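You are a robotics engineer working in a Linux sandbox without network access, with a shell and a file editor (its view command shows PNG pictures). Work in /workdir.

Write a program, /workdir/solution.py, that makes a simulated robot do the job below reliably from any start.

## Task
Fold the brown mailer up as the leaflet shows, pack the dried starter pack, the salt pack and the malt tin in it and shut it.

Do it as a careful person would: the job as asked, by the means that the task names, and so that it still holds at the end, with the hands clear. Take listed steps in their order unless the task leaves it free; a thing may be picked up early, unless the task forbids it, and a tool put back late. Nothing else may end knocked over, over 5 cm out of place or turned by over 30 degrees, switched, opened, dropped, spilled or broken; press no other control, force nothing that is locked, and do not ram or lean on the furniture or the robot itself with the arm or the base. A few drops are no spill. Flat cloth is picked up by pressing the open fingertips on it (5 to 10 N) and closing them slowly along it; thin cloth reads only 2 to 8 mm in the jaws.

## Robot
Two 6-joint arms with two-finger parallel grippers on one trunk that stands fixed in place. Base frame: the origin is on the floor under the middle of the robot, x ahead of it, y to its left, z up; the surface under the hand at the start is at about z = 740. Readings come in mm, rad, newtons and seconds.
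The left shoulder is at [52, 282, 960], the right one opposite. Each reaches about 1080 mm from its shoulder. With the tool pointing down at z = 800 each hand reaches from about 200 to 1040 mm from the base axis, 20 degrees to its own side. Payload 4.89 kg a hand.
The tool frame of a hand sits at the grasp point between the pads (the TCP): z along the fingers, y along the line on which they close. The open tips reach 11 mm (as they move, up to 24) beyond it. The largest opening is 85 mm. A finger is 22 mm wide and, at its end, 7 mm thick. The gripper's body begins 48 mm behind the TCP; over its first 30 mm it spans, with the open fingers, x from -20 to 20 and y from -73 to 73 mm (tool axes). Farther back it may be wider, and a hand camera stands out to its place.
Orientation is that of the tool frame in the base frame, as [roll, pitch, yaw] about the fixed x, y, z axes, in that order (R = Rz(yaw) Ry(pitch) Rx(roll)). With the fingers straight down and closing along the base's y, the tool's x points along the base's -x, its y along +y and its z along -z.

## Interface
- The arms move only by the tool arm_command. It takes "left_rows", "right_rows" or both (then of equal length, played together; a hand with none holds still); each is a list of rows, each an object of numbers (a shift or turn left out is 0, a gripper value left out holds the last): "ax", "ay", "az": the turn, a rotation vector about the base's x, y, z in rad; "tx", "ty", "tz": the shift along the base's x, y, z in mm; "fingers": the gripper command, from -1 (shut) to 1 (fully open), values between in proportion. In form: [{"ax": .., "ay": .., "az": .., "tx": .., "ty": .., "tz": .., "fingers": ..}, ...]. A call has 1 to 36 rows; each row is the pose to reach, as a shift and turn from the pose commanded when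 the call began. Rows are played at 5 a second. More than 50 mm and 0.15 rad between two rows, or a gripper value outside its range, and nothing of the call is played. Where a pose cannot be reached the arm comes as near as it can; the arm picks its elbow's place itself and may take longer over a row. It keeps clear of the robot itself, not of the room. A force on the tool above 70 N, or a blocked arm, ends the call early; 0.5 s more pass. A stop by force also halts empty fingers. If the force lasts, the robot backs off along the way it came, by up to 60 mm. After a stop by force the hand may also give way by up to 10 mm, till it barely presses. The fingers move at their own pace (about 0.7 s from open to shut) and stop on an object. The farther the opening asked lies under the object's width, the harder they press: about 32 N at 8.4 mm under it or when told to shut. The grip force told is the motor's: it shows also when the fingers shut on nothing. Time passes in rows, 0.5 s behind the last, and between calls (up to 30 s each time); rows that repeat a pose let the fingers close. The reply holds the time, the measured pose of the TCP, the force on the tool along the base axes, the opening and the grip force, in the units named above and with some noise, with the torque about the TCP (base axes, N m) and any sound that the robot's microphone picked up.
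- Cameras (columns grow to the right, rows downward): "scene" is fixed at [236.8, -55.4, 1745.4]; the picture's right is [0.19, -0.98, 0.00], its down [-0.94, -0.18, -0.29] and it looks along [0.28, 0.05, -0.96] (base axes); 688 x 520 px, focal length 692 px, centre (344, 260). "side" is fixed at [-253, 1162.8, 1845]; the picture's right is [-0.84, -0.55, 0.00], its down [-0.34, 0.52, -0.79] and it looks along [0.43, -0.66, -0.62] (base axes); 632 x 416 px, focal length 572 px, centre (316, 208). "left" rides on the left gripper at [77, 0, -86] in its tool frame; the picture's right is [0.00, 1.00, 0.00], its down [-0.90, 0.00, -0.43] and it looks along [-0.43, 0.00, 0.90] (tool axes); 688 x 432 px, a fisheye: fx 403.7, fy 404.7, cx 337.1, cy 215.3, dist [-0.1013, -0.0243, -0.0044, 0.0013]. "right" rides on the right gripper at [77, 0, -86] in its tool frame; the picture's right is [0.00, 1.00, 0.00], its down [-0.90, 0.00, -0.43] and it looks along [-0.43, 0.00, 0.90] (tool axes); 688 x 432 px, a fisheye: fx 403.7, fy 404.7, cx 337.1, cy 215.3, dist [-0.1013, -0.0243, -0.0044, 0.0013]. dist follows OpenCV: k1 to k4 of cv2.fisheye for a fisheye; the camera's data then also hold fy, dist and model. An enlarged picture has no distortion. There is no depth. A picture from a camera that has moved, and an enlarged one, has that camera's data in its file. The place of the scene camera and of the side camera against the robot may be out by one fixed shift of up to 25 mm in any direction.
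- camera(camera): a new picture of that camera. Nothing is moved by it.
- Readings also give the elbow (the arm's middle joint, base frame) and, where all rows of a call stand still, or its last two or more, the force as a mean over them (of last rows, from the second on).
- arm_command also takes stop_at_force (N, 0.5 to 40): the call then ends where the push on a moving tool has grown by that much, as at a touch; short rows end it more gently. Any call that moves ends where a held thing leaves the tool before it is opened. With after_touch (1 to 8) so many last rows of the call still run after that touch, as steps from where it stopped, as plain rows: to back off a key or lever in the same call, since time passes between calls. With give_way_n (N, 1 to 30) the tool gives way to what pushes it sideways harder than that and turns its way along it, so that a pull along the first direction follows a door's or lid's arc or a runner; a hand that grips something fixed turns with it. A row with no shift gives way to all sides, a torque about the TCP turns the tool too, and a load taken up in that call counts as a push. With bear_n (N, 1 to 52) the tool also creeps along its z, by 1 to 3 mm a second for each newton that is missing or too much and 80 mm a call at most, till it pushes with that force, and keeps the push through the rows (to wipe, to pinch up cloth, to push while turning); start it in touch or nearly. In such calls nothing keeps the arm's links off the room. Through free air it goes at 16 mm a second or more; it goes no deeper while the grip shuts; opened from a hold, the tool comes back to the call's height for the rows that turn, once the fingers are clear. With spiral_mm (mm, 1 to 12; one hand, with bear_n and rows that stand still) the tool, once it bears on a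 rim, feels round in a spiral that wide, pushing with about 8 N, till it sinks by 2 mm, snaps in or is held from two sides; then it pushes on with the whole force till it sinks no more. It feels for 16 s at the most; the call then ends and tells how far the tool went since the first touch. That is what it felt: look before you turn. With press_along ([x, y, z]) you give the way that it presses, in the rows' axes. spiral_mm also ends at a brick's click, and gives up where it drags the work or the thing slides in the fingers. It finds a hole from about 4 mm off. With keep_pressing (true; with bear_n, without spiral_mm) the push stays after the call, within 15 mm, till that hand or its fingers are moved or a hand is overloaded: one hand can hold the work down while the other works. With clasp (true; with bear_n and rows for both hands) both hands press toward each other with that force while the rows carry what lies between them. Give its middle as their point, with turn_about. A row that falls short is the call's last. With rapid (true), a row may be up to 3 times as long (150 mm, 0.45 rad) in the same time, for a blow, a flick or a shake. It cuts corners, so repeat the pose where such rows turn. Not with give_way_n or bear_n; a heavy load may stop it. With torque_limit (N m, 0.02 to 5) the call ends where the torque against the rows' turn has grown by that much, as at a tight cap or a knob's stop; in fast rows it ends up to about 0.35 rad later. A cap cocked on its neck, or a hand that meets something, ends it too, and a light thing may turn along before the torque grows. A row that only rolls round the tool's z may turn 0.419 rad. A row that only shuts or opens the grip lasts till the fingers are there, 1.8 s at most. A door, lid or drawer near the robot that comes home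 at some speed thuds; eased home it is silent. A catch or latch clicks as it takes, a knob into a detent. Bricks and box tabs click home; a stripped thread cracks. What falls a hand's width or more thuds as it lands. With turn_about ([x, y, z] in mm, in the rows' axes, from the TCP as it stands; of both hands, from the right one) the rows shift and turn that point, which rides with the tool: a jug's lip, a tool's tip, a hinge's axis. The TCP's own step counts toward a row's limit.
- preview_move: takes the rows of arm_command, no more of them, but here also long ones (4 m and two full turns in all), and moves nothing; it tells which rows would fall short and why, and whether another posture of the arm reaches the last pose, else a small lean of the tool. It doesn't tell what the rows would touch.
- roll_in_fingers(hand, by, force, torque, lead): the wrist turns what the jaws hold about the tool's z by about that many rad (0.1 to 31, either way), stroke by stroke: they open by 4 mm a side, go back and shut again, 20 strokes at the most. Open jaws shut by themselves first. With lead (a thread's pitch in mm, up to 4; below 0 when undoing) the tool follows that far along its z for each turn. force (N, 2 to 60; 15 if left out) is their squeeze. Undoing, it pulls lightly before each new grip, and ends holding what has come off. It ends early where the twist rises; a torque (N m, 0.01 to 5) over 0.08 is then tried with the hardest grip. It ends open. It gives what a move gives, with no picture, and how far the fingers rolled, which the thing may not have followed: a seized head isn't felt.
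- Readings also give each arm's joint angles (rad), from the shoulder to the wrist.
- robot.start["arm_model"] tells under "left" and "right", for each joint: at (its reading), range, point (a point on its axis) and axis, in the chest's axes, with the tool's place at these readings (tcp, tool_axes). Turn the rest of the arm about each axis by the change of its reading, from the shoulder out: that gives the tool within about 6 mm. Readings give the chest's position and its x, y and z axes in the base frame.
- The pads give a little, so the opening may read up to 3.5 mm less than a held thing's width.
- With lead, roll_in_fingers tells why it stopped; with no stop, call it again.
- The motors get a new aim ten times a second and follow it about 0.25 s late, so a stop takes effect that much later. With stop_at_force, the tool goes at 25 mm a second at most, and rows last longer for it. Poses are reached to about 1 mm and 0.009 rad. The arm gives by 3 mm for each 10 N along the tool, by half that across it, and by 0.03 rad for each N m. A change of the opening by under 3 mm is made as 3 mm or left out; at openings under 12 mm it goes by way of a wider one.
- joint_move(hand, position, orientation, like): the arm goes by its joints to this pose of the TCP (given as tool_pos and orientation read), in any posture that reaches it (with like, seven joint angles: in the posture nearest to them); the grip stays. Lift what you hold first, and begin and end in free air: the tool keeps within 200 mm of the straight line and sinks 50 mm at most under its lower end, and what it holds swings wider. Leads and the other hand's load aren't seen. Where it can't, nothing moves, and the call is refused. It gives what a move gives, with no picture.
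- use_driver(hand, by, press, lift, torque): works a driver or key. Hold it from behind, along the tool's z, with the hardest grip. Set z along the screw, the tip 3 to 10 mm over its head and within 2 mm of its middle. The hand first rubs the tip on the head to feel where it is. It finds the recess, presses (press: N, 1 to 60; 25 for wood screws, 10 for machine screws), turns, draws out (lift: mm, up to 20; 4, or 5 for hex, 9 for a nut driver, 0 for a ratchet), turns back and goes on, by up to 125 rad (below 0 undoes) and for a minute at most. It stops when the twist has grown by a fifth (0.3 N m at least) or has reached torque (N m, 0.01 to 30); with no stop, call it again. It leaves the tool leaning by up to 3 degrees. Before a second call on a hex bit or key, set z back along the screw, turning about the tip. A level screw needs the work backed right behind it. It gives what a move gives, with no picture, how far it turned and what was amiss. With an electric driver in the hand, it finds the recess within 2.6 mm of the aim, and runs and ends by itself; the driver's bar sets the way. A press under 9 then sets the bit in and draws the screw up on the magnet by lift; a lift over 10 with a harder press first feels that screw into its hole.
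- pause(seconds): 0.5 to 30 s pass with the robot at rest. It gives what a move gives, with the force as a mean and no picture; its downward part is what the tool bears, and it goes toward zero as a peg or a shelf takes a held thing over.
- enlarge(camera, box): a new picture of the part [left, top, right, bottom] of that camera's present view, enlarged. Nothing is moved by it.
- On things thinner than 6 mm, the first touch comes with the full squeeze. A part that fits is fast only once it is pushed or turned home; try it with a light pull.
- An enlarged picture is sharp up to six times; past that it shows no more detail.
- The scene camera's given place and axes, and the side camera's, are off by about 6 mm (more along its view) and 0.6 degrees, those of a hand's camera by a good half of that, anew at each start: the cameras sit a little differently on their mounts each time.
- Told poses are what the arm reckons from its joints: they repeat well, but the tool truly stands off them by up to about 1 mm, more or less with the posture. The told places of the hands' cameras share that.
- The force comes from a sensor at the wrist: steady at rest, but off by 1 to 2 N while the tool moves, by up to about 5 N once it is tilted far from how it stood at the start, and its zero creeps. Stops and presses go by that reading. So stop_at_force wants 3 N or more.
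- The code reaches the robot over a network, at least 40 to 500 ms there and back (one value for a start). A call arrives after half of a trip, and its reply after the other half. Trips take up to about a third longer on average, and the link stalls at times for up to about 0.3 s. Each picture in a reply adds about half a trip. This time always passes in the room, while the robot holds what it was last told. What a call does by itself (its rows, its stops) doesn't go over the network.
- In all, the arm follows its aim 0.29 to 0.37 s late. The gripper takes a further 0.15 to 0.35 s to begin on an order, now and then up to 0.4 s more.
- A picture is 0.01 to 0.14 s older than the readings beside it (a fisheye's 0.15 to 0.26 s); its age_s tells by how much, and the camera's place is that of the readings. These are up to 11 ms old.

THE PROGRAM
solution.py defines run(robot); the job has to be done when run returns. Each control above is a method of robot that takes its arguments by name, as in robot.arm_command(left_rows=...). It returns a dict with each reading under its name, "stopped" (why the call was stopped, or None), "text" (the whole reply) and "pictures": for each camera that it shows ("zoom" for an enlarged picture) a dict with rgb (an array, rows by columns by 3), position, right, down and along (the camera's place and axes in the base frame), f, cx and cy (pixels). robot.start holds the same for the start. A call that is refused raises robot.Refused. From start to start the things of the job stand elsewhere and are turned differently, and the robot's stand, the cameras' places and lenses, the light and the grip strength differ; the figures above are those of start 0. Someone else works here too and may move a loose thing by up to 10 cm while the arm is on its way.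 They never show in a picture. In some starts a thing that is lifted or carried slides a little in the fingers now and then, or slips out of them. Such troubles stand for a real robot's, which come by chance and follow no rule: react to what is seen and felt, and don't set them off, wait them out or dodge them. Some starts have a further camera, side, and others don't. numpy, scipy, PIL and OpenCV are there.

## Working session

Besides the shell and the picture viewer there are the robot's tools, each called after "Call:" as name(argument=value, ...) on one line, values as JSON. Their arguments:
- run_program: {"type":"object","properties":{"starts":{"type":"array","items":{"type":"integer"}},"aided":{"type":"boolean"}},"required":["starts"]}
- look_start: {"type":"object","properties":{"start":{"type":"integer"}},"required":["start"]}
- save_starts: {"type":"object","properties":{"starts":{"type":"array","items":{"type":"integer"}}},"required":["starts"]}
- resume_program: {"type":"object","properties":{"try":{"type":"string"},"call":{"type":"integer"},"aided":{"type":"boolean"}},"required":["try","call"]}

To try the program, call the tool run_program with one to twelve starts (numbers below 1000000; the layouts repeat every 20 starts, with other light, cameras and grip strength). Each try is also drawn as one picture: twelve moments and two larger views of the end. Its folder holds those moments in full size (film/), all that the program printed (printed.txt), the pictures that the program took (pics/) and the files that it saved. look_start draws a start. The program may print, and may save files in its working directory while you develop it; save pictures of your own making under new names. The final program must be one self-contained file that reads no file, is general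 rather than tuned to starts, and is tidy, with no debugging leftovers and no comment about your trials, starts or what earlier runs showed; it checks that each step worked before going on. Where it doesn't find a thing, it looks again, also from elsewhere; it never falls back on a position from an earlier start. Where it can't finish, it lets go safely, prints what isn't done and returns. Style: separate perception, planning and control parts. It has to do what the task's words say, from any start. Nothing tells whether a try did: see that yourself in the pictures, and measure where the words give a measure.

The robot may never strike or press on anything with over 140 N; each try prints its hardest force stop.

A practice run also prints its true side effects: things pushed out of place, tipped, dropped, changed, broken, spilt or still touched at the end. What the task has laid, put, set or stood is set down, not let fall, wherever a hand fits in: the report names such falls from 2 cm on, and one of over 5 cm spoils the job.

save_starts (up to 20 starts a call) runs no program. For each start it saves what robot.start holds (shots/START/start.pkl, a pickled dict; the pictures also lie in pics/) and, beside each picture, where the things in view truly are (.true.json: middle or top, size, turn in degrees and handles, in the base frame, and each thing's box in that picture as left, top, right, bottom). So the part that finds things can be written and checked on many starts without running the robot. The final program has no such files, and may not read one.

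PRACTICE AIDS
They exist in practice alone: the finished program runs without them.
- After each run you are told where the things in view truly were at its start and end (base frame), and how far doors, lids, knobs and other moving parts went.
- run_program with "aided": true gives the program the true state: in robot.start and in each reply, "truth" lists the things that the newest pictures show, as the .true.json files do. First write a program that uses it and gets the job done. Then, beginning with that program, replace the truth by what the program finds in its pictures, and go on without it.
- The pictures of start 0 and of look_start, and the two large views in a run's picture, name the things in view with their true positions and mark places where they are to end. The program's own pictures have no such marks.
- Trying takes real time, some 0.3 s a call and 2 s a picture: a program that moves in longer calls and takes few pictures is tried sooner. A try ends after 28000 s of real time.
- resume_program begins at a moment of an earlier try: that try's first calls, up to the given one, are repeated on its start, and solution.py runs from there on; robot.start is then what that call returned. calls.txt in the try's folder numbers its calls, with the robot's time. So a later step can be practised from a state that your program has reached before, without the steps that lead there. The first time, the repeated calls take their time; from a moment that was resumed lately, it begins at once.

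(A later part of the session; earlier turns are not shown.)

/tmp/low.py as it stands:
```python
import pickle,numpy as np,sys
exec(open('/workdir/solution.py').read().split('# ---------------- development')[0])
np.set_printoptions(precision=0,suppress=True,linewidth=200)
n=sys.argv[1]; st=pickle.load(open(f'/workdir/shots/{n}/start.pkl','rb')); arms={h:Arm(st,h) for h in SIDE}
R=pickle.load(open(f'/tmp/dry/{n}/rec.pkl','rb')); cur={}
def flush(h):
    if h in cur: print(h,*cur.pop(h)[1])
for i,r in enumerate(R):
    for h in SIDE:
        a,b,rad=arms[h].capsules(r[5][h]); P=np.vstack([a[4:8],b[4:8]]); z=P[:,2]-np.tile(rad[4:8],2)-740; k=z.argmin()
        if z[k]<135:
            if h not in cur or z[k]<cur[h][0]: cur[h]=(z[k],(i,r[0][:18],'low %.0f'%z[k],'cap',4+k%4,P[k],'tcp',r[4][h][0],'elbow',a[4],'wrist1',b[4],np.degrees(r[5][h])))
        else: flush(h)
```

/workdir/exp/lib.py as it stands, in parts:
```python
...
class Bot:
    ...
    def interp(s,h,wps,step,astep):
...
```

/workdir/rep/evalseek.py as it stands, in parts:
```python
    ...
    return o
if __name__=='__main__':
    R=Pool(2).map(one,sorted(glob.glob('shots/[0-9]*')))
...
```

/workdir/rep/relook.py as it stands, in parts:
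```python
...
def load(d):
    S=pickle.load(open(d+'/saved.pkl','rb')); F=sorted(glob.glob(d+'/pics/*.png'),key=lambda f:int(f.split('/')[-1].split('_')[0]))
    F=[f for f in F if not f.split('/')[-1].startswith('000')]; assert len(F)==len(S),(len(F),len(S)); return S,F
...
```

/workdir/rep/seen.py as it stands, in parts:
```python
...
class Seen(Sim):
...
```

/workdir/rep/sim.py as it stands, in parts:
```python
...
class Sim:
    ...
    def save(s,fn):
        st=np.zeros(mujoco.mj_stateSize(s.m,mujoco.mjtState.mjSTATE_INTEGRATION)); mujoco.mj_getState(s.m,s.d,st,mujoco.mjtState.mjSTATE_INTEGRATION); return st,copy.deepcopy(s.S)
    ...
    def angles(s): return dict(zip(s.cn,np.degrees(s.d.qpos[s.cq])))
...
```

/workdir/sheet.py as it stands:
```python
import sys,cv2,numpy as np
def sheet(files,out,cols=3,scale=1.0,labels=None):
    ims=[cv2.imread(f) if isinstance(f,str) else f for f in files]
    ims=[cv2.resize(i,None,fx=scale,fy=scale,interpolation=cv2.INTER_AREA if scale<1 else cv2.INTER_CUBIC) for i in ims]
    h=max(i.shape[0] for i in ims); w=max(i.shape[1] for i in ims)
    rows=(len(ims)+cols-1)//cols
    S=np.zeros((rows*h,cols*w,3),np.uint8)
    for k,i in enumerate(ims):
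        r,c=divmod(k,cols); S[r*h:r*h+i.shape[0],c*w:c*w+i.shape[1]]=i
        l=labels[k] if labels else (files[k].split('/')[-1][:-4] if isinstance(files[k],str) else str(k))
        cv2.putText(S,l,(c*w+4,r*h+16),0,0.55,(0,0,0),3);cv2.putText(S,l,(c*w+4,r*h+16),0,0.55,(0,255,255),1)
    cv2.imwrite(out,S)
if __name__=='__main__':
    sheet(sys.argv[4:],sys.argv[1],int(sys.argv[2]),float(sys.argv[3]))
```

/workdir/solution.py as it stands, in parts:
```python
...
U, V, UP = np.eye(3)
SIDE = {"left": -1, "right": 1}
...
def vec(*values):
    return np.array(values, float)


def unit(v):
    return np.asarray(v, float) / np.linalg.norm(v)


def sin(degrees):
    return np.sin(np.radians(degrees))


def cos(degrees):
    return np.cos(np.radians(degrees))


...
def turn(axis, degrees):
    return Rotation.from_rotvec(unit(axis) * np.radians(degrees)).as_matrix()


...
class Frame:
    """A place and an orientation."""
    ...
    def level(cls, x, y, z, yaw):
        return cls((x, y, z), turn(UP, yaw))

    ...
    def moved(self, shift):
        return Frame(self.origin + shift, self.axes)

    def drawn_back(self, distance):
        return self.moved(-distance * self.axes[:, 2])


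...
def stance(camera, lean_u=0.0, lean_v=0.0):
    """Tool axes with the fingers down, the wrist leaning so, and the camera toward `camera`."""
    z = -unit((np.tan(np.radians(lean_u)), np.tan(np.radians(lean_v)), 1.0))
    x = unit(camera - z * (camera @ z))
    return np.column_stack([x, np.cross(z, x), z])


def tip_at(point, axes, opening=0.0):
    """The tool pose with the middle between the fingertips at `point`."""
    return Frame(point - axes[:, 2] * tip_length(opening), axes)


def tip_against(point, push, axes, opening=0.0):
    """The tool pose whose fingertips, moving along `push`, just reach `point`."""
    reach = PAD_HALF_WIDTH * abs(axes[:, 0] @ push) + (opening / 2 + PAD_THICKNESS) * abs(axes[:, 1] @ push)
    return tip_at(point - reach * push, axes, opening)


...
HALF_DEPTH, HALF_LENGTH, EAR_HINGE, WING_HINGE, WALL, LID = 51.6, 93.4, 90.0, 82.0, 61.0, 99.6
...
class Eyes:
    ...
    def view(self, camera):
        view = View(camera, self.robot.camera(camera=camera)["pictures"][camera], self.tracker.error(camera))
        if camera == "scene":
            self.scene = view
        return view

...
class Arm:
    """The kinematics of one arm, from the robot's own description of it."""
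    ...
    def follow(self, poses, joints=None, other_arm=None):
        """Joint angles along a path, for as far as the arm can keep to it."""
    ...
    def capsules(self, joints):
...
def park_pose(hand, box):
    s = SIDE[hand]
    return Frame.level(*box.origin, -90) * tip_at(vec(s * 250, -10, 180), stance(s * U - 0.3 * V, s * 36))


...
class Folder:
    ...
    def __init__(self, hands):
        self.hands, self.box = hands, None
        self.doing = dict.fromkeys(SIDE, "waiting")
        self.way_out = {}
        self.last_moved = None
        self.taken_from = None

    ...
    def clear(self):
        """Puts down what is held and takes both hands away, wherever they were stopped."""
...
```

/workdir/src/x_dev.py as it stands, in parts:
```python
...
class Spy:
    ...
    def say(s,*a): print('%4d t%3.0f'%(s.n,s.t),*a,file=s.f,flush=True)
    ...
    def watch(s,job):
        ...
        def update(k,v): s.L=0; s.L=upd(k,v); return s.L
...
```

```bash
cd /workdir; for s in 42 43 78 37 54 45 59; do echo == $s; ./lg 030 $s | grep -E -B1 -A4 "fold_front_wall" | grep -vE "look|scoop|>" | cut -c1-110;  ./lg 030 $s | grep -A2 "fold_back_wall" | cut -c1-100| grep look; done; cat rep/st.py; python3 - <<'E'
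import pickle
for s in (42,43,78,37,54,45,59):
    S=pickle.load(open(f'/workdir/runs/030_start{s}/saved.pkl','rb')); o=[]
    for a,b in zip(S,S[1:]):
        if 'front wall' in a['truth'] and a['cam']=='scene' and 90<a['n']<240: o.append('%d:%.1f/%.0f'%(a['n'],a['truth']['front wall']['now'],[x for x in S if x['n']>a['n'] and x['cam']=='scene'][0]['state'][6]))
    print(s,' '.join(o))
E
```

```text
== 42
  73 t160   hold_front right err(-0.3 -0.6 0.2) fw=87 R[ 0.1 -0.6  1.2] w2.9  
  76 t186   fold_front_wall  err(-1.3 -0.6 0.2) R[ 1.2 -0.8  2.4] w2.9  
  78 t186   hold_front right err(-0.0 -1.7 -0.2) R[ 1.2 -0.8  2.4] w2.9  
  89 t206   hold_down right err(0.9 -2.1 0.7) fw=84 bw=8 lid=6 R[ 9.8 -4.  23.9] w0.0  
 105 t254 look 347 252 -91 L3670 err(-0.6 -2.0 -0.7) 
== 43
  64 t144   hold_front right err(2.4 -0.2 -0.3) fw=87 R[-0.9 -0.4  2.1] w2.9  
  67 t169   fold_front_wall  err(1.5 -0.2 0.1) R[-1.1  1.5  1.5] w2.9  
  69 t169   hold_front right err(1.0 -1.2 0.2) R[-1.1  1.5  1.5] w2.9  
  80 t188   hold_down right err(1.5 -2.1 1.6) fw=84 bw=8 lid=6 R[ 8.  -3.3 25.8] w0.0  
  97 t238 look 388 300 -90 L3555 err(0.8 -0.7 -0.0) 
== 78
  65 t156   hold_front right err(1.1 -0.5 -0.2) fw=88 R[0.3 1.1 2.4] w2.9  
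  68 t182   fold_front_wall  err(0.1 -0.5 -0.0) R[2.2 0.1 5.8] w2.9  
  70 t182   hold_front right err(0.2 -0.8 0.2) R[2.2 0.1 5.8] w2.9  
  81 t203   hold_down right err(0.4 -1.7 1.4) fw=84 bw=7 lid=5 R[ 8.7 -3.3 24.6] w0.0  
  97 t252 look 323 204 -91 L4140 err(0.1 -1.4 -0.1) 
== 37
  59 t168   fold_front_wall  err(-1.1 1.6 -0.1) fw=88 R[-0.5 -0.5 -1. ] w3.0  
  61 t168   hold_front right err(0.3 -1.0 -0.0) R[-0.5 -0.5 -1. ] w3.0  
  72 t191   hold_down right err(0.2 -2.0 1.1) fw=84 bw=8 lid=6 R[ 7.4 -7.2 25.7] w0.0  
  88 t243 look 349 221 -91 L3770 err(0.2 -0.5 -0.0) 
== 54
  86 t192   hold_front right err(1.3 -0.3 0.0) fw=88 R[ 1.  -1.2  1.9] w2.9  
  89 t218   fold_front_wall  err(0.3 -0.3 0.3) R[ 2.  -1.5  4.8] w2.9  
  91 t218   hold_front right err(-0.4 -0.9 0.1) R[ 2.  -1.4  4.8] w2.9  
 101 t239   hold_down right err(-0.7 -0.1 1.0) fw=84 bw=7 lid=5 R[ 6.3 -4.8 23.6] w0.0  
 117 t288 look 389 202 -93 L3250 err(-0.4 -0.1 -0.0) 
== 45
  65 t150   hold_front right err(0.9 -0.1 -0.2) fw=88 R[-0.1 -2.1  3.3] w2.8  
  68 t175   fold_front_wall  err(0.2 -0.3 -0.2) R[ 0.2 -0.5  4. ] w2.8  
  70 t175   hold_front right err(0.7 -1.1 -0.3) R[ 0.2 -0.5  4. ] w2.8  
  81 t196   hold_down right err(0.7 -1.6 0.9) fw=84 bw=8 lid=6 R[ 7.5 -7.  25.9] w0.0  
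  97 t246 look 395 225 -91 L4485 err(1.0 -1.4 0.1) 
== 59
  82 t194   fold_front_wall  err(-0.9 -0.7 0.3) fw=87 R[0.3 2.3 0.1] w2.8  
  84 t194   hold_front right err(-0.1 0.2 0.1) R[0.3 2.3 0.1] w2.8  
  95 t213   hold_down right err(-0.1 0.3 0.4) fw=80 bw=8 lid=6 R[10.4 -0.8 25.4] w0.0  
 111 t261 look 334 212 -91 L3875 err(-0.3 -0.0 0.1) 
import sys,pickle,numpy as np
exec(open('/workdir/solution.py').read().split('def run(robot)')[0])
S=pickle.load(open(sys.argv[1]+'/saved.pkl','rb')); a,b=map(int,sys.argv[2:4]); sh=lambda n:''.join(w[0] for w in n.split()) if ' ' in n else n
for s in S:
    if a<=s['n']<=b: print(s['n'],s['cam'],' '.join('%s=%.0f'%(sh(k),v) for k,v in zip(CREASES,s['state'][6:22])))
42 117:87.6/89 122:88.0/89 133:87.8/89 147:87.6/88 158:87.4/88 167:87.6/88 183:87.7/89 192:88.0/89 227:88.4/90
43 107:87.6/88 112:88.0/89 123:87.7/88 139:88.1/89 150:87.8/89 159:87.7/89 173:88.1/89 182:87.6/88 213:88.4/90 232:89.2/90
78 107:87.9/89 112:87.9/88 123:87.8/88 137:88.0/89 148:87.8/89 157:88.1/89 170:87.8/89 179:87.8/89 207:88.4/90 221:89.2/90
37 98:88.3/89 103:88.5/89 114:88.2/89 127:88.0/89 138:87.9/89 162:87.9/89 171:87.6/89 185:87.9/89 194:88.0/88 225:88.4/90
54 127:88.0/89 132:88.1/89 143:88.0/89 157:87.9/88 168:87.9/89 177:87.8/88 192:87.7/89 201:87.9/89 228:88.4/90
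45 109:88.0/89 114:87.9/89 125:87.9/89 139:88.0/89 166:87.9/89 177:87.7/89 186:87.5/88 201:87.8/88 210:88.0/89
59 122:87.7/88 127:87.7/88 138:87.9/88 153:87.8/88 164:87.7/88 173:87.3/88 187:88.1/89 196:87.8/88
```

```bash
cd /workdir; cat rep/full.py; grep -n "def \|^class " rep/sim.py rep/seen.py; ls /tmp/*.py exp | tr '\n' ' ' | cut -c1-900; cat hits.sh
```

```text
"""Runs solution.py on the stand-in with pictures: full.py layout [hook.py]; leaves /tmp/dry/N/log.txt, rec.pkl, film.png"""
from seen import *
import runpy,os,time
np.set_printoptions(precision=1,suppress=True,linewidth=200)
n=int(sys.argv[1]); os.makedirs(f'/tmp/dry/{n}',exist_ok=True); os.chdir(f'/tmp/dry/{n}'); os.system('rm -f map*.pkl'); s=Seen(n); t0=time.time()
G={'__name__':'x'}; exec(compile(open('/tmp/dry/sol.py').read(),'solution.py','exec'),G); REC=[]; S={}
old=G.get('tweak')
def tweak(j,spy):
    S['j']=j; S['spy']=spy; say=spy.say
    def say2(*a):
        h={' '.join(map(str,k)) for k in s.S['hits']}; s.S['hits']={}; m=s.S['maxf']; s.S['maxf']=0
        say(*a,*(['HITS',h] if h else []),*(['maxF %.0f'%m] if m>25 else []))
        if a[0]=='look': s.snap(str(spy.n))
    spy.say=say2
    if old: old(j,spy)
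G['tweak']=tweak; track=s.track
JAR=np.array([t['centre'][:2] for f in glob.glob(f'/workdir/shots/{n}/pics/*.true.json') for t in json.load(open(f))['things'] if t['name']=='lid disc'][0])+(-65,-130)
def tr(aim):
    j=S.get('j')
    if j and j.box and j.steps: REC.append((j.steps[0][0],dict(j.folder.doing),sys._getframe(5).f_code.co_name,(j.box.origin,j.box.axes),dict(aim),{h:s.S['q'][h].copy() for h in H}))
    track(aim)
    for h in H if j else ():
        A=j.hands.arms[h]; g=A.own_gap(A.capsules(s.S['q'][h]))
        if g<40: s.S['hits'].setdefault((h,'self',int(g//20*20)),0)
        a,b,r=A.capsules(s.S['q'][h]); P=a[:,None]+(b-a)[:,None]*np.linspace(0,1,12)[:,None]
        g=(np.hypot(np.maximum(0,np.linalg.norm(P[...,:2]-JAR,axis=-1)-42),np.maximum(0,P[...,2]-860))-r[:,None]).min()
        if g<35: s.S['hits'].setdefault((h,'JAR',int(g//10*10)),0)
        if G['meets_deck'](G['Frame'](*aim[h])): s.S['hits'].setdefault((h,'DECK'),0)
s.track=tr; s.view=[((-550,-450,380),(0,20,70),dict(fov=46,W=300,Hh=220))]
if len(sys.argv)>2: exec(open(sys.argv[2]).read())
G['run'](s); pickle.dump(REC,open('rec.pkl','wb')); s.frames and s.sheet('film.png',5,30)
r=s.reply(); b=r['truth'][0]; B=G['Frame'].level(*b['centre'],b['yaw'])
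print(n,'sim %.0f real %.0f'%(s.S['t'],time.time()-t0),{k:round(v) for k,v in s.angles().items() if abs(v-90)>4},[B.local(t['centre']).round() for t in r['truth'][1:4]])
rep/sim.py:7:def f(*a): return ' '.join('%.6g'%x for x in np.ravel(a))
rep/sim.py:8:def mir(P): return [(-u,v) for u,v in P]
rep/sim.py:9:def rc(u0,u1,v0,v1): return [(u0,v0),(u1,v0),(u1,v1),(u0,v1)]
rep/sim.py:24:def build(mu):
rep/sim.py:26:    def mesh(n,V): A.append(f'<mesh name="{n}" vertex="{f(np.array(V)*K)}"/>')
rep/sim.py:27:    def body(name):
rep/sim.py:76:class Refused(Exception): pass
rep/sim.py:78:class Sim:
rep/sim.py:80:    def __init__(s,mailer=(440,280,-90),items=((380,-60,20),(480,-100,70),(520,-20,0)),leaflet=(860,150,0),mu=0.5,verbose=True):
rep/sim.py:82:        def put(n,p,yaw): d.joint(n).qpos[:]=np.r_[np.array(p)*K,np.cos(np.radians(yaw)/2),0,0,np.sin(np.radians(yaw)/2)]
rep/sim.py:98:    def save(s,fn):
rep/sim.py:100:    def load(s,x):
rep/sim.py:102:    def creases(s,dt):
rep/sim.py:117:    def tick(s,aim,dt=.02):
rep/sim.py:121:            def lp(x,y):
rep/sim.py:148:    def force(s,h):
rep/sim.py:150:    def track(s,aim):
rep/sim.py:165:    def arm_command(s,left_rows=None,right_rows=None,stop_at_force=None,**kw):
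rep/sim.py:190:    def pause(s,seconds):
rep/sim.py:194:    def picture(s,camera):
rep/sim.py:196:    def camera(s,camera): return dict(stopped=None,text='',pictures={camera:s.picture(camera)},truth=s.reply()['truth'])
rep/sim.py:197:    def enlarge(s,camera,box): return dict(stopped=None,text='',pictures={'zoom':s.picture(camera)},truth=s.reply()['truth'])
rep/sim.py:198:    def angles(s): return dict(zip(s.cn,np.degrees(s.d.qpos[s.cq])))
rep/sim.py:199:    def reply(s,stopped=None):
rep/sim.py:209:    def render(s,eye,at,W=420,Hh=320,fov=32,arms=False,up=(0,0,1)):
rep/sim.py:217:    def snap(s,tag=''):
rep/sim.py:222:    def sheet(s,fn,cols=4,n=16):
rep/seen.py:4:def layout(n):
rep/seen.py:13:class Seen(Sim):
rep/seen.py:14:    def __init__(s,n,seed=0):
rep/seen.py:21:    def extra(s): s.start.update({k:s.real[k] for k in('arm_model','chest position','chest axes')})
rep/seen.py:22:    def load(s,x): super().load(x); s.extra()
rep/seen.py:23:    def picture(s,camera,box=None):
rep/seen.py:41:    def enlarge(s,camera,box): return dict(stopped=None,text='',pictures={'zoom':s.picture(camera,box)},truth=s.reply()['truth'])
rep/seen.py:42:    def reply(s,stopped=None):
rep/seen.py:44:    def place(s,name,dx,dy,dyaw=0):
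/tmp/b0.py /tmp/e_fold.py /tmp/f2.py /tmp/foot.py /tmp/g1.py /tmp/g2.py /tmp/g3.py /tmp/g4.py /tmp/g5.py /tmp/h1.py /tmp/h2.py /tmp/h3.py /tmp/h4.py /tmp/k1.py /tmp/k2.py /tmp/k3.py /tmp/k4.py /tmp/lay.py /tmp/low.py /tmp/p1.py /tmp/p2.py /tmp/p3.py /tmp/p4.py /tmp/p5.py /tmp/p6.py /tmp/p7.py /tmp/t0.py /tmp/t1.py /tmp/t2.py /tmp/t3.py /tmp/t4.py /tmp/t5.py /tmp/t6.py /tmp/t7.py /tmp/t8.py /tmp/v1.py /tmp/v2.py /tmp/v3.py /tmp/v4.py /tmp/v5.py /tmp/x_aid.py /tmp/x_drag.py /tmp/x_prev.py /tmp/x_prev2.py  exp: e1.py e2.py e3.py e4.py e5.py e6.py e7.py e8.py e9.py lib.py 
#!/bin/bash
for n in "$@"; do echo "== $n $(grep -E 'station' /tmp/dry/$n/log.txt | awk '{printf "%s,%s ",$(NF-2),$(NF-1)}')"; grep -E "HITS|!!" /tmp/dry/$n/log.txt | sed -E "s/err\([^)]*\)//; s/[LR]\[[^]]*\] w[-0-9.]*//g; s/sc [0-9.,]*//; s/ +/ /g" | grep -vE "\{'left (spr left lid wing|palm tuck flap|spr tuck flap)'\}" | cut -c1-170; done
```

```bash
cd /workdir; python3 sheet.py view/a.png 2 0.9 runs/030_start59/pics/276_zoom.png runs/030_start59/pics/278_right.png runs/030_start59/pics/248_zoom.png runs/030_start59/pics/249_right.png
```

```text
(no output)
```

View /workdir/view/a.png

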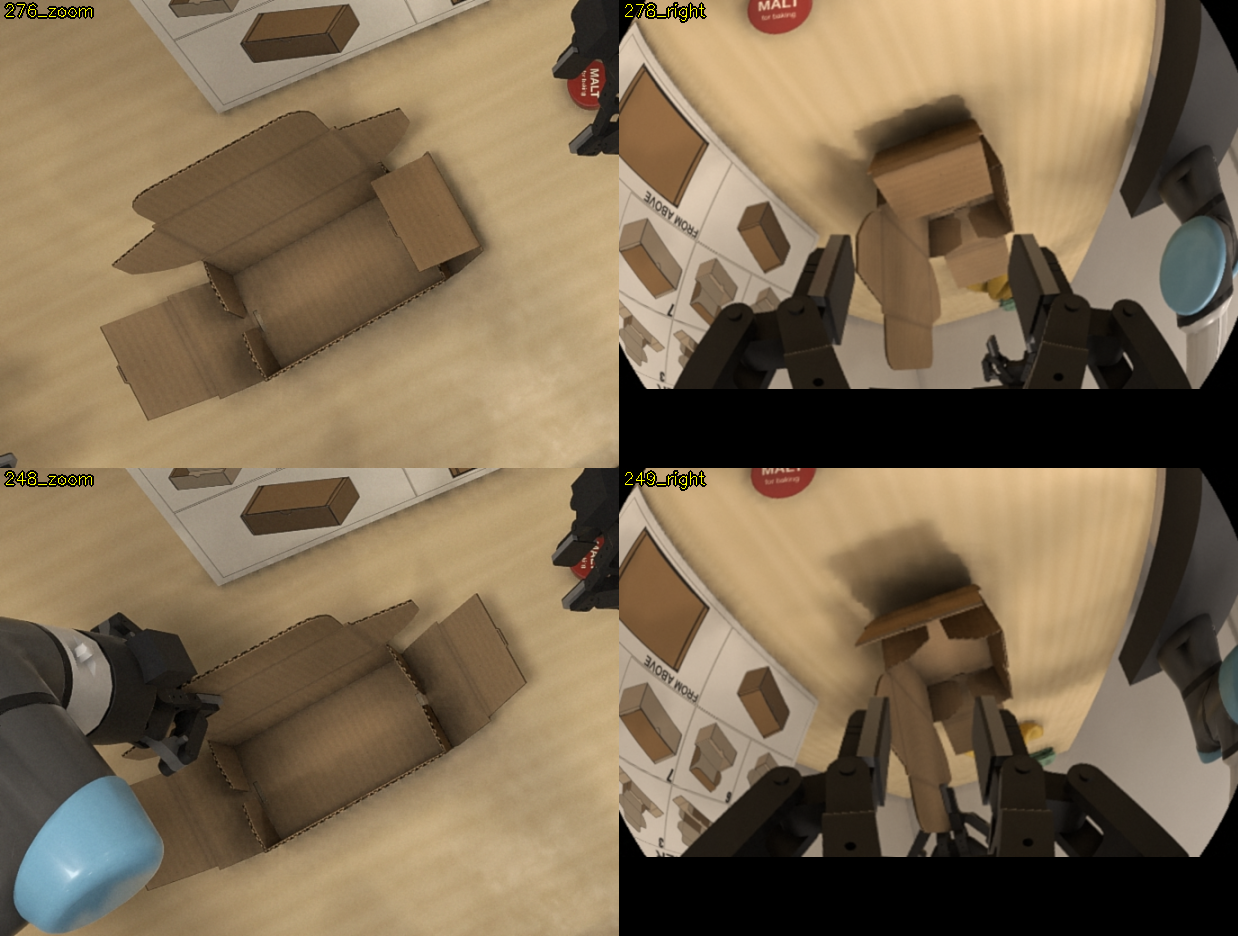

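```bash
cd /workdir; sed -n 96,147p rep/sim.py; sed -n 13,22p rep/seen.py; sed -n 42,52p rep/seen.py; cat rep/ed.py
```

```text
        for _ in range(10): s.tick(S['cmd'])
        s.start=s.reply(); s.start['pictures']={c:s.picture(c) for c in('scene','left','right')}
    def save(s,fn):
        st=np.zeros(mujoco.mj_stateSize(s.m,mujoco.mjtState.mjSTATE_INTEGRATION)); mujoco.mj_getState(s.m,s.d,st,mujoco.mjtState.mjSTATE_INTEGRATION); return st,copy.deepcopy(s.S)
    def load(s,x):
        mujoco.mj_setState(s.m,s.d,x[0],mujoco.mjtState.mjSTATE_INTEGRATION); mujoco.mj_forward(s.m,s.d); s.S=copy.deepcopy(x[1]); s.tick(s.S['cmd']); s.start={**s.reply(),'pictures':s.start['pictures']}; s.nextframe=s.S['t']
    def creases(s,dt):
        S=s.S; q=s.d.qpos[s.cq]; y=np.radians(9)
        S['peak']=np.maximum(S['peak'],np.abs(q)); r=S['rest']
        load=np.abs(q-r)/np.maximum(S['peak']*.433+.567*y,1e-3)
        fw=np.where(q>y,.567*(q-y),np.where(q<-y,.567*(q+y),0))
        S['creep']=np.where((load>.6)&(q>.5),S['creep']+(1-S['creep'])*dt/15,S['creep'])
        fw=fw*np.array([1.1 if 'wing' in n else 1 for n in s.cn])
        fw=fw+np.where(q>.5,S['creep']*.14*(q-fw),0)
        r=np.where((q>y)&(fw>r),fw,r); r=np.where((q<-y)&(fw<r),fw,r)
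        gap=r-q; lim=np.radians(6)+.25*gap
        r=np.where((r>0)&(gap>lim+np.radians(2)),r-(gap-lim-np.radians(2))*dt*.9*np.clip(gap/.5,0,1)**2,r)
        S['rest']=r; s.m.qpos_spring[s.cq]=r; s.m.jnt_stiffness[s.cj]=s.my/(S['peak']*.433+.567*y)
        for n in H:
            e=s.m.equality(n+' tab').id
            if not s.d.eq_active[e] and np.linalg.norm(s.d.site(n+' tab').xpos-s.d.site(n+' slot').xpos)<.003: s.d.eq_active[e]=1; s.sound='a click'
    def tick(s,aim,dt=.02):
        m,d,S=s.m,s.d,s.S
        for h in H:
            I=s.ids[h]; a=dt/.09; old=S['f2'][h]
            def lp(x,y):
                return (x[0]+(y[0]-x[0])*a, x[1] if np.abs(x[1]-y[1]).max()<1e-5 else Rot.from_rotvec(Rot.from_matrix(y[1]@x[1].T).as_rotvec()*a).as_matrix()@x[1])
            S['f1'][h]=lp(S['f1'][h],aim[h]); new=S['f2'][h]=lp(old,S['f1'][h])
            qt=np.zeros(4); mujoco.mju_mat2Quat(qt,old[1].ravel()); d.qpos[I['car']:I['car']+7]=np.r_[old[0]*K,qt]
            E=old[1].T@new[1]; d.qvel[I['dof']:I['dof']+6]=np.r_[(new[0]-old[0])*K,.5*(E[2,1]-E[1,2]),.5*(E[0,2]-E[2,0]),.5*(E[1,0]-E[0,1])]/dt
            Q=S['wdelay'].setdefault(h,[]); 
            while Q and Q[0][0]<=S['t']: S['wt'][h]=Q.pop(0)[1]
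            tgt=S['wt'][h] if S['wt'][h]>.1 else -6
            S['w'][h]+=np.clip(tgt-S['w'][h],-120*dt,120*dt); d.ctrl[I['act']]=S['w'][h]*K/2
            y=d.qpos[I['fp']]/K; al=np.arcsin((y-5.5)/57.5); zt=-77.5+57.5*np.cos(al)+44.5; de=np.radians(40.06)-al
            A=np.array([13.2,-77.5]);B=np.array([y+7.7,zt-44.5]);C=np.array([30.6,-83.5]);D=C+[31.5*np.cos(de)+6.1*np.sin(de),31.5*np.sin(de)-6.1*np.cos(de)];F=np.array([y+25.7,zt-51])
            for sg,fb,gs in zip((1,-1),I['fb'],I['g']):
                m.body_pos[fb,2]=zt*K; m.body_simple[fb]=0
                for g,(P,Q2) in zip(gs,((A,B),(C,D),(D,F))):
                    c=(P+Q2)/2; an=-np.arctan2(sg*(Q2-P)[0],(Q2-P)[1]); m.geom_pos[g]=[0,sg*c[0]*K,c[1]*K]; m.geom_quat[g]=[np.cos(an/2),np.sin(an/2),0,0]
        s.creases(dt); mujoco.mj_step(m,d,int(round(dt/.002))); S['t']+=dt
        for c in d.contact:
            a,b=s.gname[c.geom1],s.gname[c.geom2]
            for x,y in((a,b),(b,a)):
                p=x.split()
                if p[0] in H and len(p)==2 and p[1][:3] in('spr','drv','cpl','pal','box','cam','sta','wri')+(('fol',) if s.report_fol else ()) or (x in('leaflet','mount')):
                    k=(x.rstrip('pm') if p[-1][:3] in('spr','drv','cpl','fol') else x,y); S['hits'].setdefault(k,round(S['t'],1))
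        S['maxf']=max(S['maxf'],*[np.linalg.norm(s.force(h)) for h in H])
        if s.trace and S['t']>=s.nexttrace:
            s.nexttrace=S['t']+s.trace[0]-1e-6; A=s.angles(); R=s.d.body('base').xmat.reshape(3,3); h=s.trace[1]; print('   %.1f'%S['t'],[round(A[k]) for k in s.trace[2]],'F',s.force(h)@R,'tilt %.1f'%np.degrees(np.arccos(min(1,R[2,2]))))
        if s.film and S['t']>=s.nextframe: s.nextframe=S['t']+s.film; s.snap()
    report_fol=False; trace=None; nexttrace=0
class Seen(Sim):
    def __init__(s,n,seed=0):
        kw,s.edge=layout(n); s.real=pickle.load(open(f'/workdir/shots/{n}/start.pkl','rb')); s.wall=kw['leaflet'][0]+105; r=np.random.default_rng(seed+n); s.ready=False
        s.err={'scene':np.r_[r.normal(0,11,3),r.normal(0,.4,3)],**{h:np.r_[r.normal(0,2,3),r.normal(0,.25,3)] for h in H}}; s.rng=r; s.rays={}
        super().__init__(**kw); s.ready=True; s.extra()
        c=s.col=np.zeros((s.m.ngeom+1,3))+(.15,.15,.17)
        for i,g in enumerate(s.gname):
            c[i]={'table':(.80,.70,.52),'leaflet':(.85,.85,.85),'malt tin':(.5,.12,.12),'salt pack':(.15,.3,.5),'dried starter pack':(.86,.78,.58)}.get(g,(.56,.43,.28) if g in [p[0] for p in PAN] else c[i])
    def extra(s): s.start.update({k:s.real[k] for k in('arm_model','chest position','chest axes')})
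    def load(s,x): super().load(x); s.extra()
    def reply(s,stopped=None):
        r=super().reply(stopped); r['text']=r['text'].replace('sound: a click','heard: click'); return r
    def place(s,name,dx,dy,dyaw=0):
        q=s.d.joint(name).qpos; q[:2]+=np.array([dx,dy])*K; r=Rot.from_euler('z',dyaw,degrees=True)*Rot.from_quat(np.roll(q[3:],-1)); q[3:]=np.roll(r.as_quat(),1); mujoco.mj_forward(s.m,s.d)
def edit(p,*pairs):
    p='/workdir/src/'+p; s=open(p).read()
    for a,b in pairs:
        if isinstance(a,tuple): i=s.index(a[0]); j=s.index(a[1],i); s=s[:i]+b+s[j:]
        else: assert s.count(a)==1,(p,a,s.count(a)); s=s.replace(a,b)
    open(p,'w').write(s)
```

```bash
cd /workdir; cat > rep/stage.py <<'E'
"""Stand-in by stages. `./r rep/stage.py N` saves a state before each step; load(N,k) gives (s, job, spy, G) there."""
from seen import *
import os,time,types
np.set_printoptions(precision=1,suppress=True,linewidth=200)
def build(n,seed=0,quiet=False):
    os.makedirs('/tmp/stage',exist_ok=True); os.chdir('/tmp/stage'); s=Seen(n,seed)
    M=sys.modules['sol']=types.ModuleType('sol'); G=M.__dict__; exec(compile(open('/workdir/solution.py').read(),'solution.py','exec'),G)
    spy=G['Spy'](s); spy.f=open(os.devnull,'w') if quiet else sys.stdout; j=G['Job'](spy); spy.watch(j); say=spy.say
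    def say2(*a):
        h={' '.join(map(str,k)) for k in s.S['hits']}; s.S['hits']={}; m=s.S['maxf']; s.S['maxf']=0; spy.scores.clear()
        say(*a,*(['HITS',h] if h else []),*(['maxF %.0f'%m] if m>25 else []))
    spy.say=say2; s.view=[((-550,-450,380),(0,20,70),dict(fov=46,W=300,Hh=220))]
    return s,j,spy,G
def pack(s,j): return dict(sim=s.save(0),aim=j.hands.aim,reply=j.hands.reply,f={k:vars(j.folder)[k] for k in('box','doing','way_out','last_moved','taken_from')},tr=j.eyes.tracker,table=j.planner.table,places=j.places,station=j.station)
def unpack(s,j,d):
    d=pickle.loads(d); s.load(d['sim']); j.hands.aim=d['aim']; j.hands.reply=d['reply']; vars(j.folder).update(d['f']); j.eyes.tracker=d['tr']; j.planner.table=d['table']; j.places=d['places']; j.station=d['station']; j.eyes.view('scene')
def load(n,k,quiet=False):
    s,j,spy,G=build(n,0,quiet); unpack(s,j,open(f'/tmp/stage/{n}_{k}.pkl','rb').read()); j.steps=j.steps[k:]; return s,j,spy,G
def step(j,G,count=1):
    try:
        for _ in range(count): j.steps[0][1](); j.steps.pop(0)
        return True
    except G['Trouble'] as e: print('STOPPED',e); return False
def rest(s,name,deg): s.S['rest'][s.cn.index(name)]=np.radians(deg)
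def odd(s): return {''.join(w[0] for w in k.split()):round(v) for k,v in s.angles().items() if abs(v-90)>3}
if __name__=='__main__':
    n=int(sys.argv[1]); s,j,spy,G=build(n,quiet=True); k=0
    while j.steps: j.steps[0][1](); j.steps.pop(0); k+=1; pickle.dump(pack(s,j),open(f'/tmp/stage/{n}_{k}.pkl','wb'))
    print(n,odd(s))
E
./mk src/x_dev.py; export OMP_NUM_THREADS=1 OPENBLAS_NUM_THREADS=1; time (./r rep/stage.py 5 & ./r rep/stage.py 17; wait)
```

```text
17 {'fw': 87, 'rwt': 86, 'riw': 93}
5 {'fw': 87, 'rwt': 86, 'riw': 93}
real	1m34.540s
user	3m4.524s
sys	0m0.287s
```

```bash
cd /workdir; ./hits.sh 17 5; grep -E "^ *(17[4-9]|18[0-9])" runs/030_start37/calls.txt | cut -c1-160 | head -8; python3 /tmp/low.py 17 | grep right | cut -c1-300;  python3 /tmp/low.py 5 | grep right | cut -c1-300; python3 - <<'E'
import json,glob
for f in glob.glob('/workdir/shots/17/pics/*.true.json'):
    for t in json.load(open(f))['things']:
        if 'jar' in t['name'] or 'bottle' in t['name']: print(f[-22:],t)
E
```

```text
== 17 328,238 480,334 416,222 
 41 t 84 look 354 225 -90 L1705 HITS {'arms 2 7 30'} maxF 41 
 138 t290 fold_ear right rfe=88 HITS {'right JAR 20'} 
 145 t301 scoop right row=15 rwt=6 riw=5 HITS {'right JAR -10', 'right JAR 10', 'right JAR 20'} 
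 326 t592 fold_wing right rlw=93 HITS {'right JAR 30', 'left palm tuck flap', 'right JAR 20', 'right JAR 0', 'right JAR 10'} 
== 5 392,246 464,286 456,222 
 134 t279 fold_ear right rbe=83 HITS {'right JAR 0', 'right JAR 30'} 
 138 t290 fold_ear right rfe=88 HITS {'right JAR 0', 'right JAR 20', 'right JAR 10'} 
 141 t292 look 464 285 -90 L2135 HITS {'right JAR 30'} 
 145 t301 scoop right row=15 rwt=6 riw=5 HITS {'right JAR 20', 'right JAR 10'} 
 148 t310 raise_side right row=46 rwt=0 riw=0 HITS {'right JAR 20'} 
 326 t591 fold_wing right rlw=93 HITS {'left palm tuck flap', 'right JAR 20', 'right JAR 10', 'right JAR 30'} 
174 443.7 s arm_command
175 445.8 s arm_command
176 446.2 s enlarge
177 446.9 s camera
178 447.6 s camera
179 451.7 s arm_command
180 453.5 s arm_command
181 457.3 s arm_command
right 186 raising the front  low 123 cap 6 [229. 167. 905.] tcp [222. 167. 764.] elbow [ 173. -203. 1308.] wrist1 [ 296.   17. 1008.] [ 61.  35. 105. 138.  87.  62.]
right 209 raising the front  low 129 cap 6 [237. 166. 911.] tcp [231. 166. 770.] elbow [ 174. -207. 1309.] wrist1 [ 302.   16. 1013.] [ 60.  35. 104. 138.  87.  61.]
right 440 raising the front  low 76 cap 6 [438. 144. 858.] tcp [331. 185. 775.] elbow [ 305. -215. 1240.] wrist1 [529. -35. 974.] [ 39.  49.  84.  98.  46. -58.]
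right 498 raising the front  low 108 cap 6 [297. 170. 890.] tcp [333. 222. 762.] elbow [ 215. -177. 1272.] wrist1 [327. -11. 935.] [ 56.  43. 107. 176.  90.  37.]
right 533 raising the front  low 105 cap 6 [338.   2. 887.] tcp [338.  55. 755.] elbow [ 230. -280. 1323.] wrist1 [ 339. -196.  956.] [ 38.  31. 128. 173.  73. -51.]
right 794 folding in the ear low 38 cap 6 [302. -66. 820.] tcp [401. 190. 774.] elbow [ 326. -198. 1207.] wrist1 [ 391. -146.  824.] [ 39.  54. 113. 218.  55.  62.]
right 849 raising the outer  low 82 cap 6 [452. -48. 864.] tcp [453.  88. 769.] elbow [ 324. -309. 1274.] wrist1 [ 413. -274.  893.] [ 21.  42. 124. 188.  46. 121.]
right 1097 locking the side w low 131 cap 6 [442. 244. 913.] tcp [467. 243. 773.] elbow [ 261. -161. 1230.] wrist1 [ 461.   86. 1001.] [ 51.  51.  75. 132.  98.  51.]
right 1273 packing the three  low 118 cap 6 [460. -56. 900.] tcp [509. -57. 766.] elbow [ 257. -299. 1316.] wrist1 [ 406. -214.  964.] [ 30.  33. 121. 172. 100.  28.]
right 1295 packing the three  low 121 cap 6 [438. 312. 903.] tcp [487. 312. 770.] elbow [ 261. -116. 1179.] wrist1 [453. 160. 977.] [ 55.  59.  62. 133. 106.  54.]
right 1322 packing the three  low 129 cap 6 [437. 317. 911.] tcp [486. 317. 790.] elbow [ 260. -116. 1180.] wrist1 [452. 165. 986.] [ 56.  59.  61. 131. 106.  54.]
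right 1349 packing the three  low 127 cap 6 [266. -80. 909.] tcp [278. -68. 768.] elbow [ 156. -333. 1365.] wrist1 [ 260. -250.  996.] [ 39.  18. 142. 167.  89.  -7.]
right 1374 packing the three  low 130 cap 6 [452. 356. 912.] tcp [469. 356. 771.] elbow [ 275. -100. 1139.] wrist1 [ 486.  202. 1004.] [ 55.  65.  45. 114.  96.  55.]
right 1439 packing the three  low 130 cap 6 [389. -21. 912.] tcp [396. -34. 771.] elbow [ 207. -302. 1341.] wrist1 [ 380. -173. 1013.] [ 37.  26. 120. 146.  96.  99.]
right 1465 packing the three  low 133 cap 6 [447. 329. 915.] tcp [462. 329. 774.] elbow [ 271. -116. 1169.] wrist1 [ 481.  174. 1008.] [ 54.  61.  54. 118.  95.  54.]
right 1806 folding the lid's  low 99 cap 6 [317. -98. 881.] tcp [441. 154. 855.] elbow [ 305. -248. 1262.] wrist1 [ 399. -186.  886.] [ 34.  45. 119. 219.  57.  70.]
right 179 raising the front  low 123 cap 6 [441. 110. 905.] tcp [439. 103. 764.] elbow [ 253. -232. 1289.] wrist1 [ 455.  -46. 1010.] [ 43.  39.  96. 133.  92. -32.]
right 202 raising the front  low 129 cap 6 [443. 116. 911.] tcp [441. 111. 770.] elbow [ 252. -231. 1289.] wrist1 [ 458.  -39. 1015.] [ 43.  39.  95. 132.  92. -32.]
right 439 raising the front  low 76 cap 6 [502. 153. 858.] tcp [395. 194. 774.] elbow [ 333. -212. 1210.] wrist1 [587. -26. 976.] [ 36.  54.  73.  90.  47. -60.]
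right 497 raising the front  low 107 cap 6 [360. 178. 889.] tcp [396. 230. 762.] elbow [ 242. -179. 1259.] wrist1 [378.  -7. 935.] [ 52.  45. 101. 172.  89.  33.]
right 532 raising the front  low 105 cap 6 [400.   9. 887.] tcp [400.  63. 755.] elbow [ 253. -281. 1313.] wrist1 [ 390. -188.  957.] [ 34.  34. 121. 168.  72. -54.]
right 794 folding in the ear low 40 cap 6 [ 282. -111.  822.] tcp [386. 143. 774.] elbow [ 333. -219. 1216.] wrist1 [ 365. -197.  826.] [ 35.  53. 121. 223.  53.  60.]
right 851 raising the outer  low 82 cap 6 [437. -36. 864.] tcp [437.  70. 769.] elbow [ 322. -299. 1272.] wrist1 [ 404. -263.  890.] [ 24.  43. 124. 191.  47. 123.]
right 1104 locking the side w low 131 cap 6 [427. 196. 913.] tcp [451. 196. 773.] elbow [ 251. -186. 1259.] wrist1 [ 442.   38. 1000.] [ 50.  45.  86. 138.  98.  50.]
right 1287 packing the three  low 118 cap 6 [244.  49. 900.] tcp [293.  49. 766.] elbow [ 170. -241. 1329.] wrist1 [ 262. -103.  974.] [ 56.  30. 125. 166. 107.  55.]
right 1309 packing the three  low 121 cap 6 [424. 265. 903.] tcp [472. 265. 770.] elbow [ 253. -140. 1215.] wrist1 [435. 112. 976.] [ 54.  53.  74. 139. 106.  53.]
right 1328 packing the three  low 129 cap 6 [423. 297. 911.] tcp [472. 291. 778.] elbow [ 253. -126. 1199.] wrist1 [438. 145. 985.] [ 56.  56.  67. 134. 107.  55.]
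right 1365 packing the three  low 127 cap 6 [315. -59. 909.] tcp [331. -53. 768.] elbow [ 178. -320. 1356.] wrist1 [ 302. -224.  996.] [ 38.  21. 135. 163.  92.  20.]
right 1388 packing the three  low 130 cap 6 [438. 308. 912.] tcp [455. 308. 771.] elbow [ 266. -126. 1188.] wrist1 [ 469.  153. 1004.] [ 54.  57.  61. 122.  96.  55.]
right 1444 packing the three  low 130 cap 6 [496. -41. 912.] tcp [510. -35. 771.] elbow [ 256. -309. 1320.] wrist1 [ 458. -203. 1001.] [ 28.  32. 113. 151.  91.   6.]
right 1465 packing the three  low 133 cap 6 [433. 281. 915.] tcp [448. 281. 774.] elbow [ 261. -142. 1211.] wrist1 [ 464.  125. 1008.] [ 53.  54.  67. 125.  95.  54.]
right 1803 folding the lid's  low 100 cap 6 [354. -96. 882.] tcp [481. 154. 855.] elbow [ 318. -256. 1256.] wrist1 [ 431. -188.  887.] [ 31.  46. 114. 215.  55.  68.]
```

View /workdir/runs/030_start37/film.png

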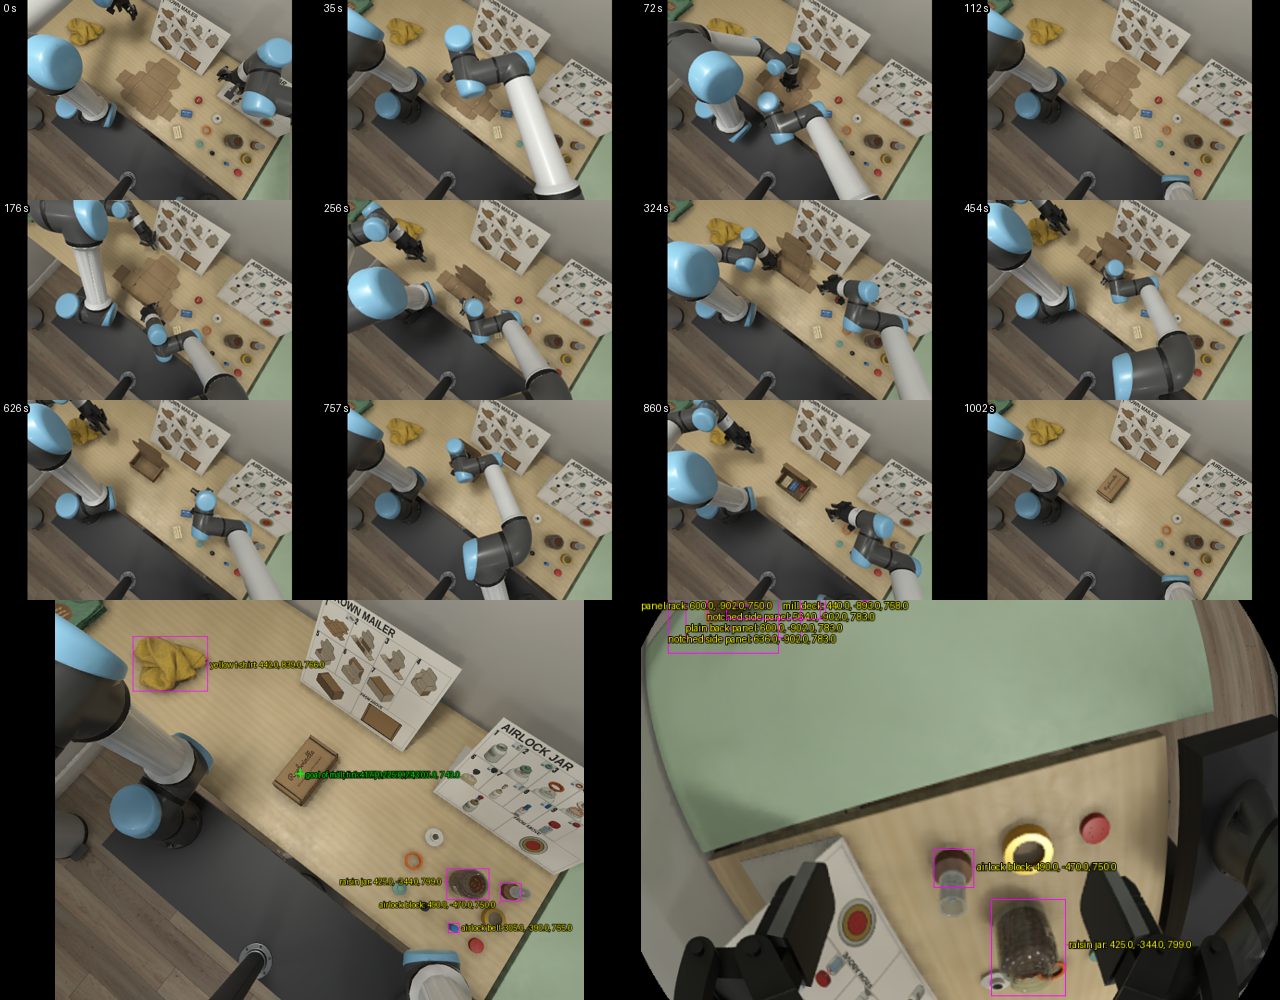

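```bash
cd /workdir; cat > rep/jar.py <<'E'
"""Kinematic check of the right arm's low moves against a jar anywhere on the line y=-340."""
import pickle,numpy as np,sys
exec(open('/workdir/solution.py').read().split('# ---------------- development')[0])
np.set_printoptions(precision=0,suppress=True,linewidth=200)
st=pickle.load(open('/workdir/shots/5/start.pkl','rb')); arms={h:Arm(st,h) for h in SIDE}
def gap(c):
    a,b,r=c; P=a[4:8,None]+(b-a)[4:8,None]*np.linspace(0,1,8)[:,None]; d=np.hypot(np.maximum(0,np.abs(P[...,0]-450)-75),P[...,1]+340)
    return (np.hypot(np.maximum(0,d-42),np.maximum(0,P[...,2]-860))-r[4:8,None]).min()
def leaf(c):
    E,r=np.vstack(c[:2]),np.tile(c[2],2); return (E[:,0]+r-np.minimum(.4*(E[:,2]-740),150)).max()
def check(path,X,Y,yaw=-90,hand='right'):
    A=arms[hand]; B=Frame.level(X,Y,740,yaw); Q=A.follow([park_pose(hand,B)]+[B*p for p in path])[1:]; C=[A.capsules(q) for q in Q]
    if len(Q)<len(path): return 'unreached@%d'%len(Q)
    g=[gap(c) for c in C]; return 'gap %3.0f@%d x%3.0f low%3.0f'%(min(g),np.argmin(g),max(map(leaf,C))-X,min(c[1][4][2] for c in C)-782)
def foldin(hinge,end,radius,lean,az,top,slack,back=90,s=1):
    foot,spin=vec(0,end*HALF_DEPTH,1.5),turn(U,-end*slack); wall=Frame(foot-spin@foot,spin)
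    def pose(a):
        along,push=vec(s*cos(a),-end*sin(a),0),vec(-s*sin(a),-end*cos(a),0)
        axes=turn(UP,s*end*np.interp(a,(0,50,120),az))@stance(-V,s*lean)
        return wall*tip_against(hinge+radius*along-push*1.5,push,axes)
    return [pose(-28).drawn_back(back)]+[pose(a) for a in(-28,0,50,90,120,top)]+[pose(55).drawn_back(80)]
def scoop(lean,az,out=60):
    axes=turn(UP,az)@stance(-U,lean); p=tip_at(vec(197,-26,13),axes); o=p.moved(-unit(axes[:,2]*(1,1,0))*out); return [o.moved(UP*60),o,p]
if __name__=='__main__':
    S=[(440,255),(464,286),(480,334)]
    for nm,p in [('back ear',foldin(vec(90,51.6,22),1,37,58,(8,0,-24),160,8))]+[('back ear %d'%l,foldin(vec(90,51.6,22),1,37,l,(8,0,-24),160,8)) for l in(52,46)]+\
      [('front ear %d %s'%(l,az),foldin(vec(90,-51.6,22),-1,37,l,az,160,2)) for l in(58,45,35) for az in((8,0,-12),(0,-6,-15))]+[('scoop %d %d'%(l,az),scoop(l,az,50)) for l in(48,40) for az in(0,15,30)]:
        print('%-28s'%nm,' | '.join(check(p,*x) for x in S))
    S=[(416,222),(456,222),(456,256)]
    for l in(62,55,48):
        for az in((8,0,-18),): print('%-28s'%('wing %d'%l),' | '.join(check(foldin(vec(82,53.6,104),1,39,l,az,166,0),*x) for x in S))
E
python3 rep/jar.py
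```

```text
back ear                     gap   1@2 x136 low 60 | gap   8@7 x136 low 59 | gap  29@7 x136 low 58
back ear 52                  gap  23@3 x132 low 89 | gap  47@7 x132 low 89 | gap  66@7 x132 low 88
back ear 46                  gap  51@3 x129 low117 | gap  76@3 x129 low117 | gap 105@7 x129 low115
front ear 58 (8, 0, -12)     gap  -2@7 x 26 low 45 | gap  -8@0 x 26 low 44 | gap  23@7 x 26 low 42
front ear 58 (0, -6, -15)    gap  -2@0 x 31 low 55 | gap  -7@0 x 31 low 53 | gap  20@0 x 31 low 50
front ear 45 (8, 0, -12)     gap  46@2 x 14 low106 | gap  72@0 x 14 low106 | gap 100@0 x 14 low104
front ear 45 (0, -6, -15)    gap  43@2 x 18 low115 | gap  72@2 x 18 low114 | gap 102@0 x 18 low112
front ear 35 (8, 0, -12)     gap  92@2 x  6 low148 | gap 118@2 x  6 low147 | gap 164@2 x  6 low146
front ear 35 (0, -6, -15)    gap  92@2 x  8 low155 | gap 118@2 x  8 low154 | gap 162@2 x  8 low152
scoop 48 0                   gap  -8@2 x 13 low112 | gap  -3@1 x 13 low109 | gap  -1@1 x 13 low103
scoop 48 15                  gap  20@2 x 41 low140 | gap  24@2 x 41 low136 | gap  26@1 x 41 low128
scoop 48 30                  gap  51@2 x 65 low168 | gap  54@1 x 65 low164 | gap  63@1 x 65 low157
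scoop 40 0                   gap  26@2 x  9 low142 | gap  26@1 x  9 low140 | gap  38@1 x  9 low136
scoop 40 15                  gap  47@2 x 36 low164 | gap  49@1 x 36 low161 | gap  59@1 x 36 low156
scoop 40 30                  gap  73@1 x 57 low185 | gap  75@1 x 57 low183 | gap  90@1 x 57 low178
wing 62                      gap  12@3 x 93 low104 | gap  15@3 x 93 low105 | gap  26@3 x 93 low104
wing 55                      gap  50@3 x 88 low140 | gap  51@4 x 88 low141 | gap  62@3 x 88 low139
wing 48                      gap  85@3 x 82 low173 | gap  88@4 x 82 low174 | gap  99@3 x 82 low173
```

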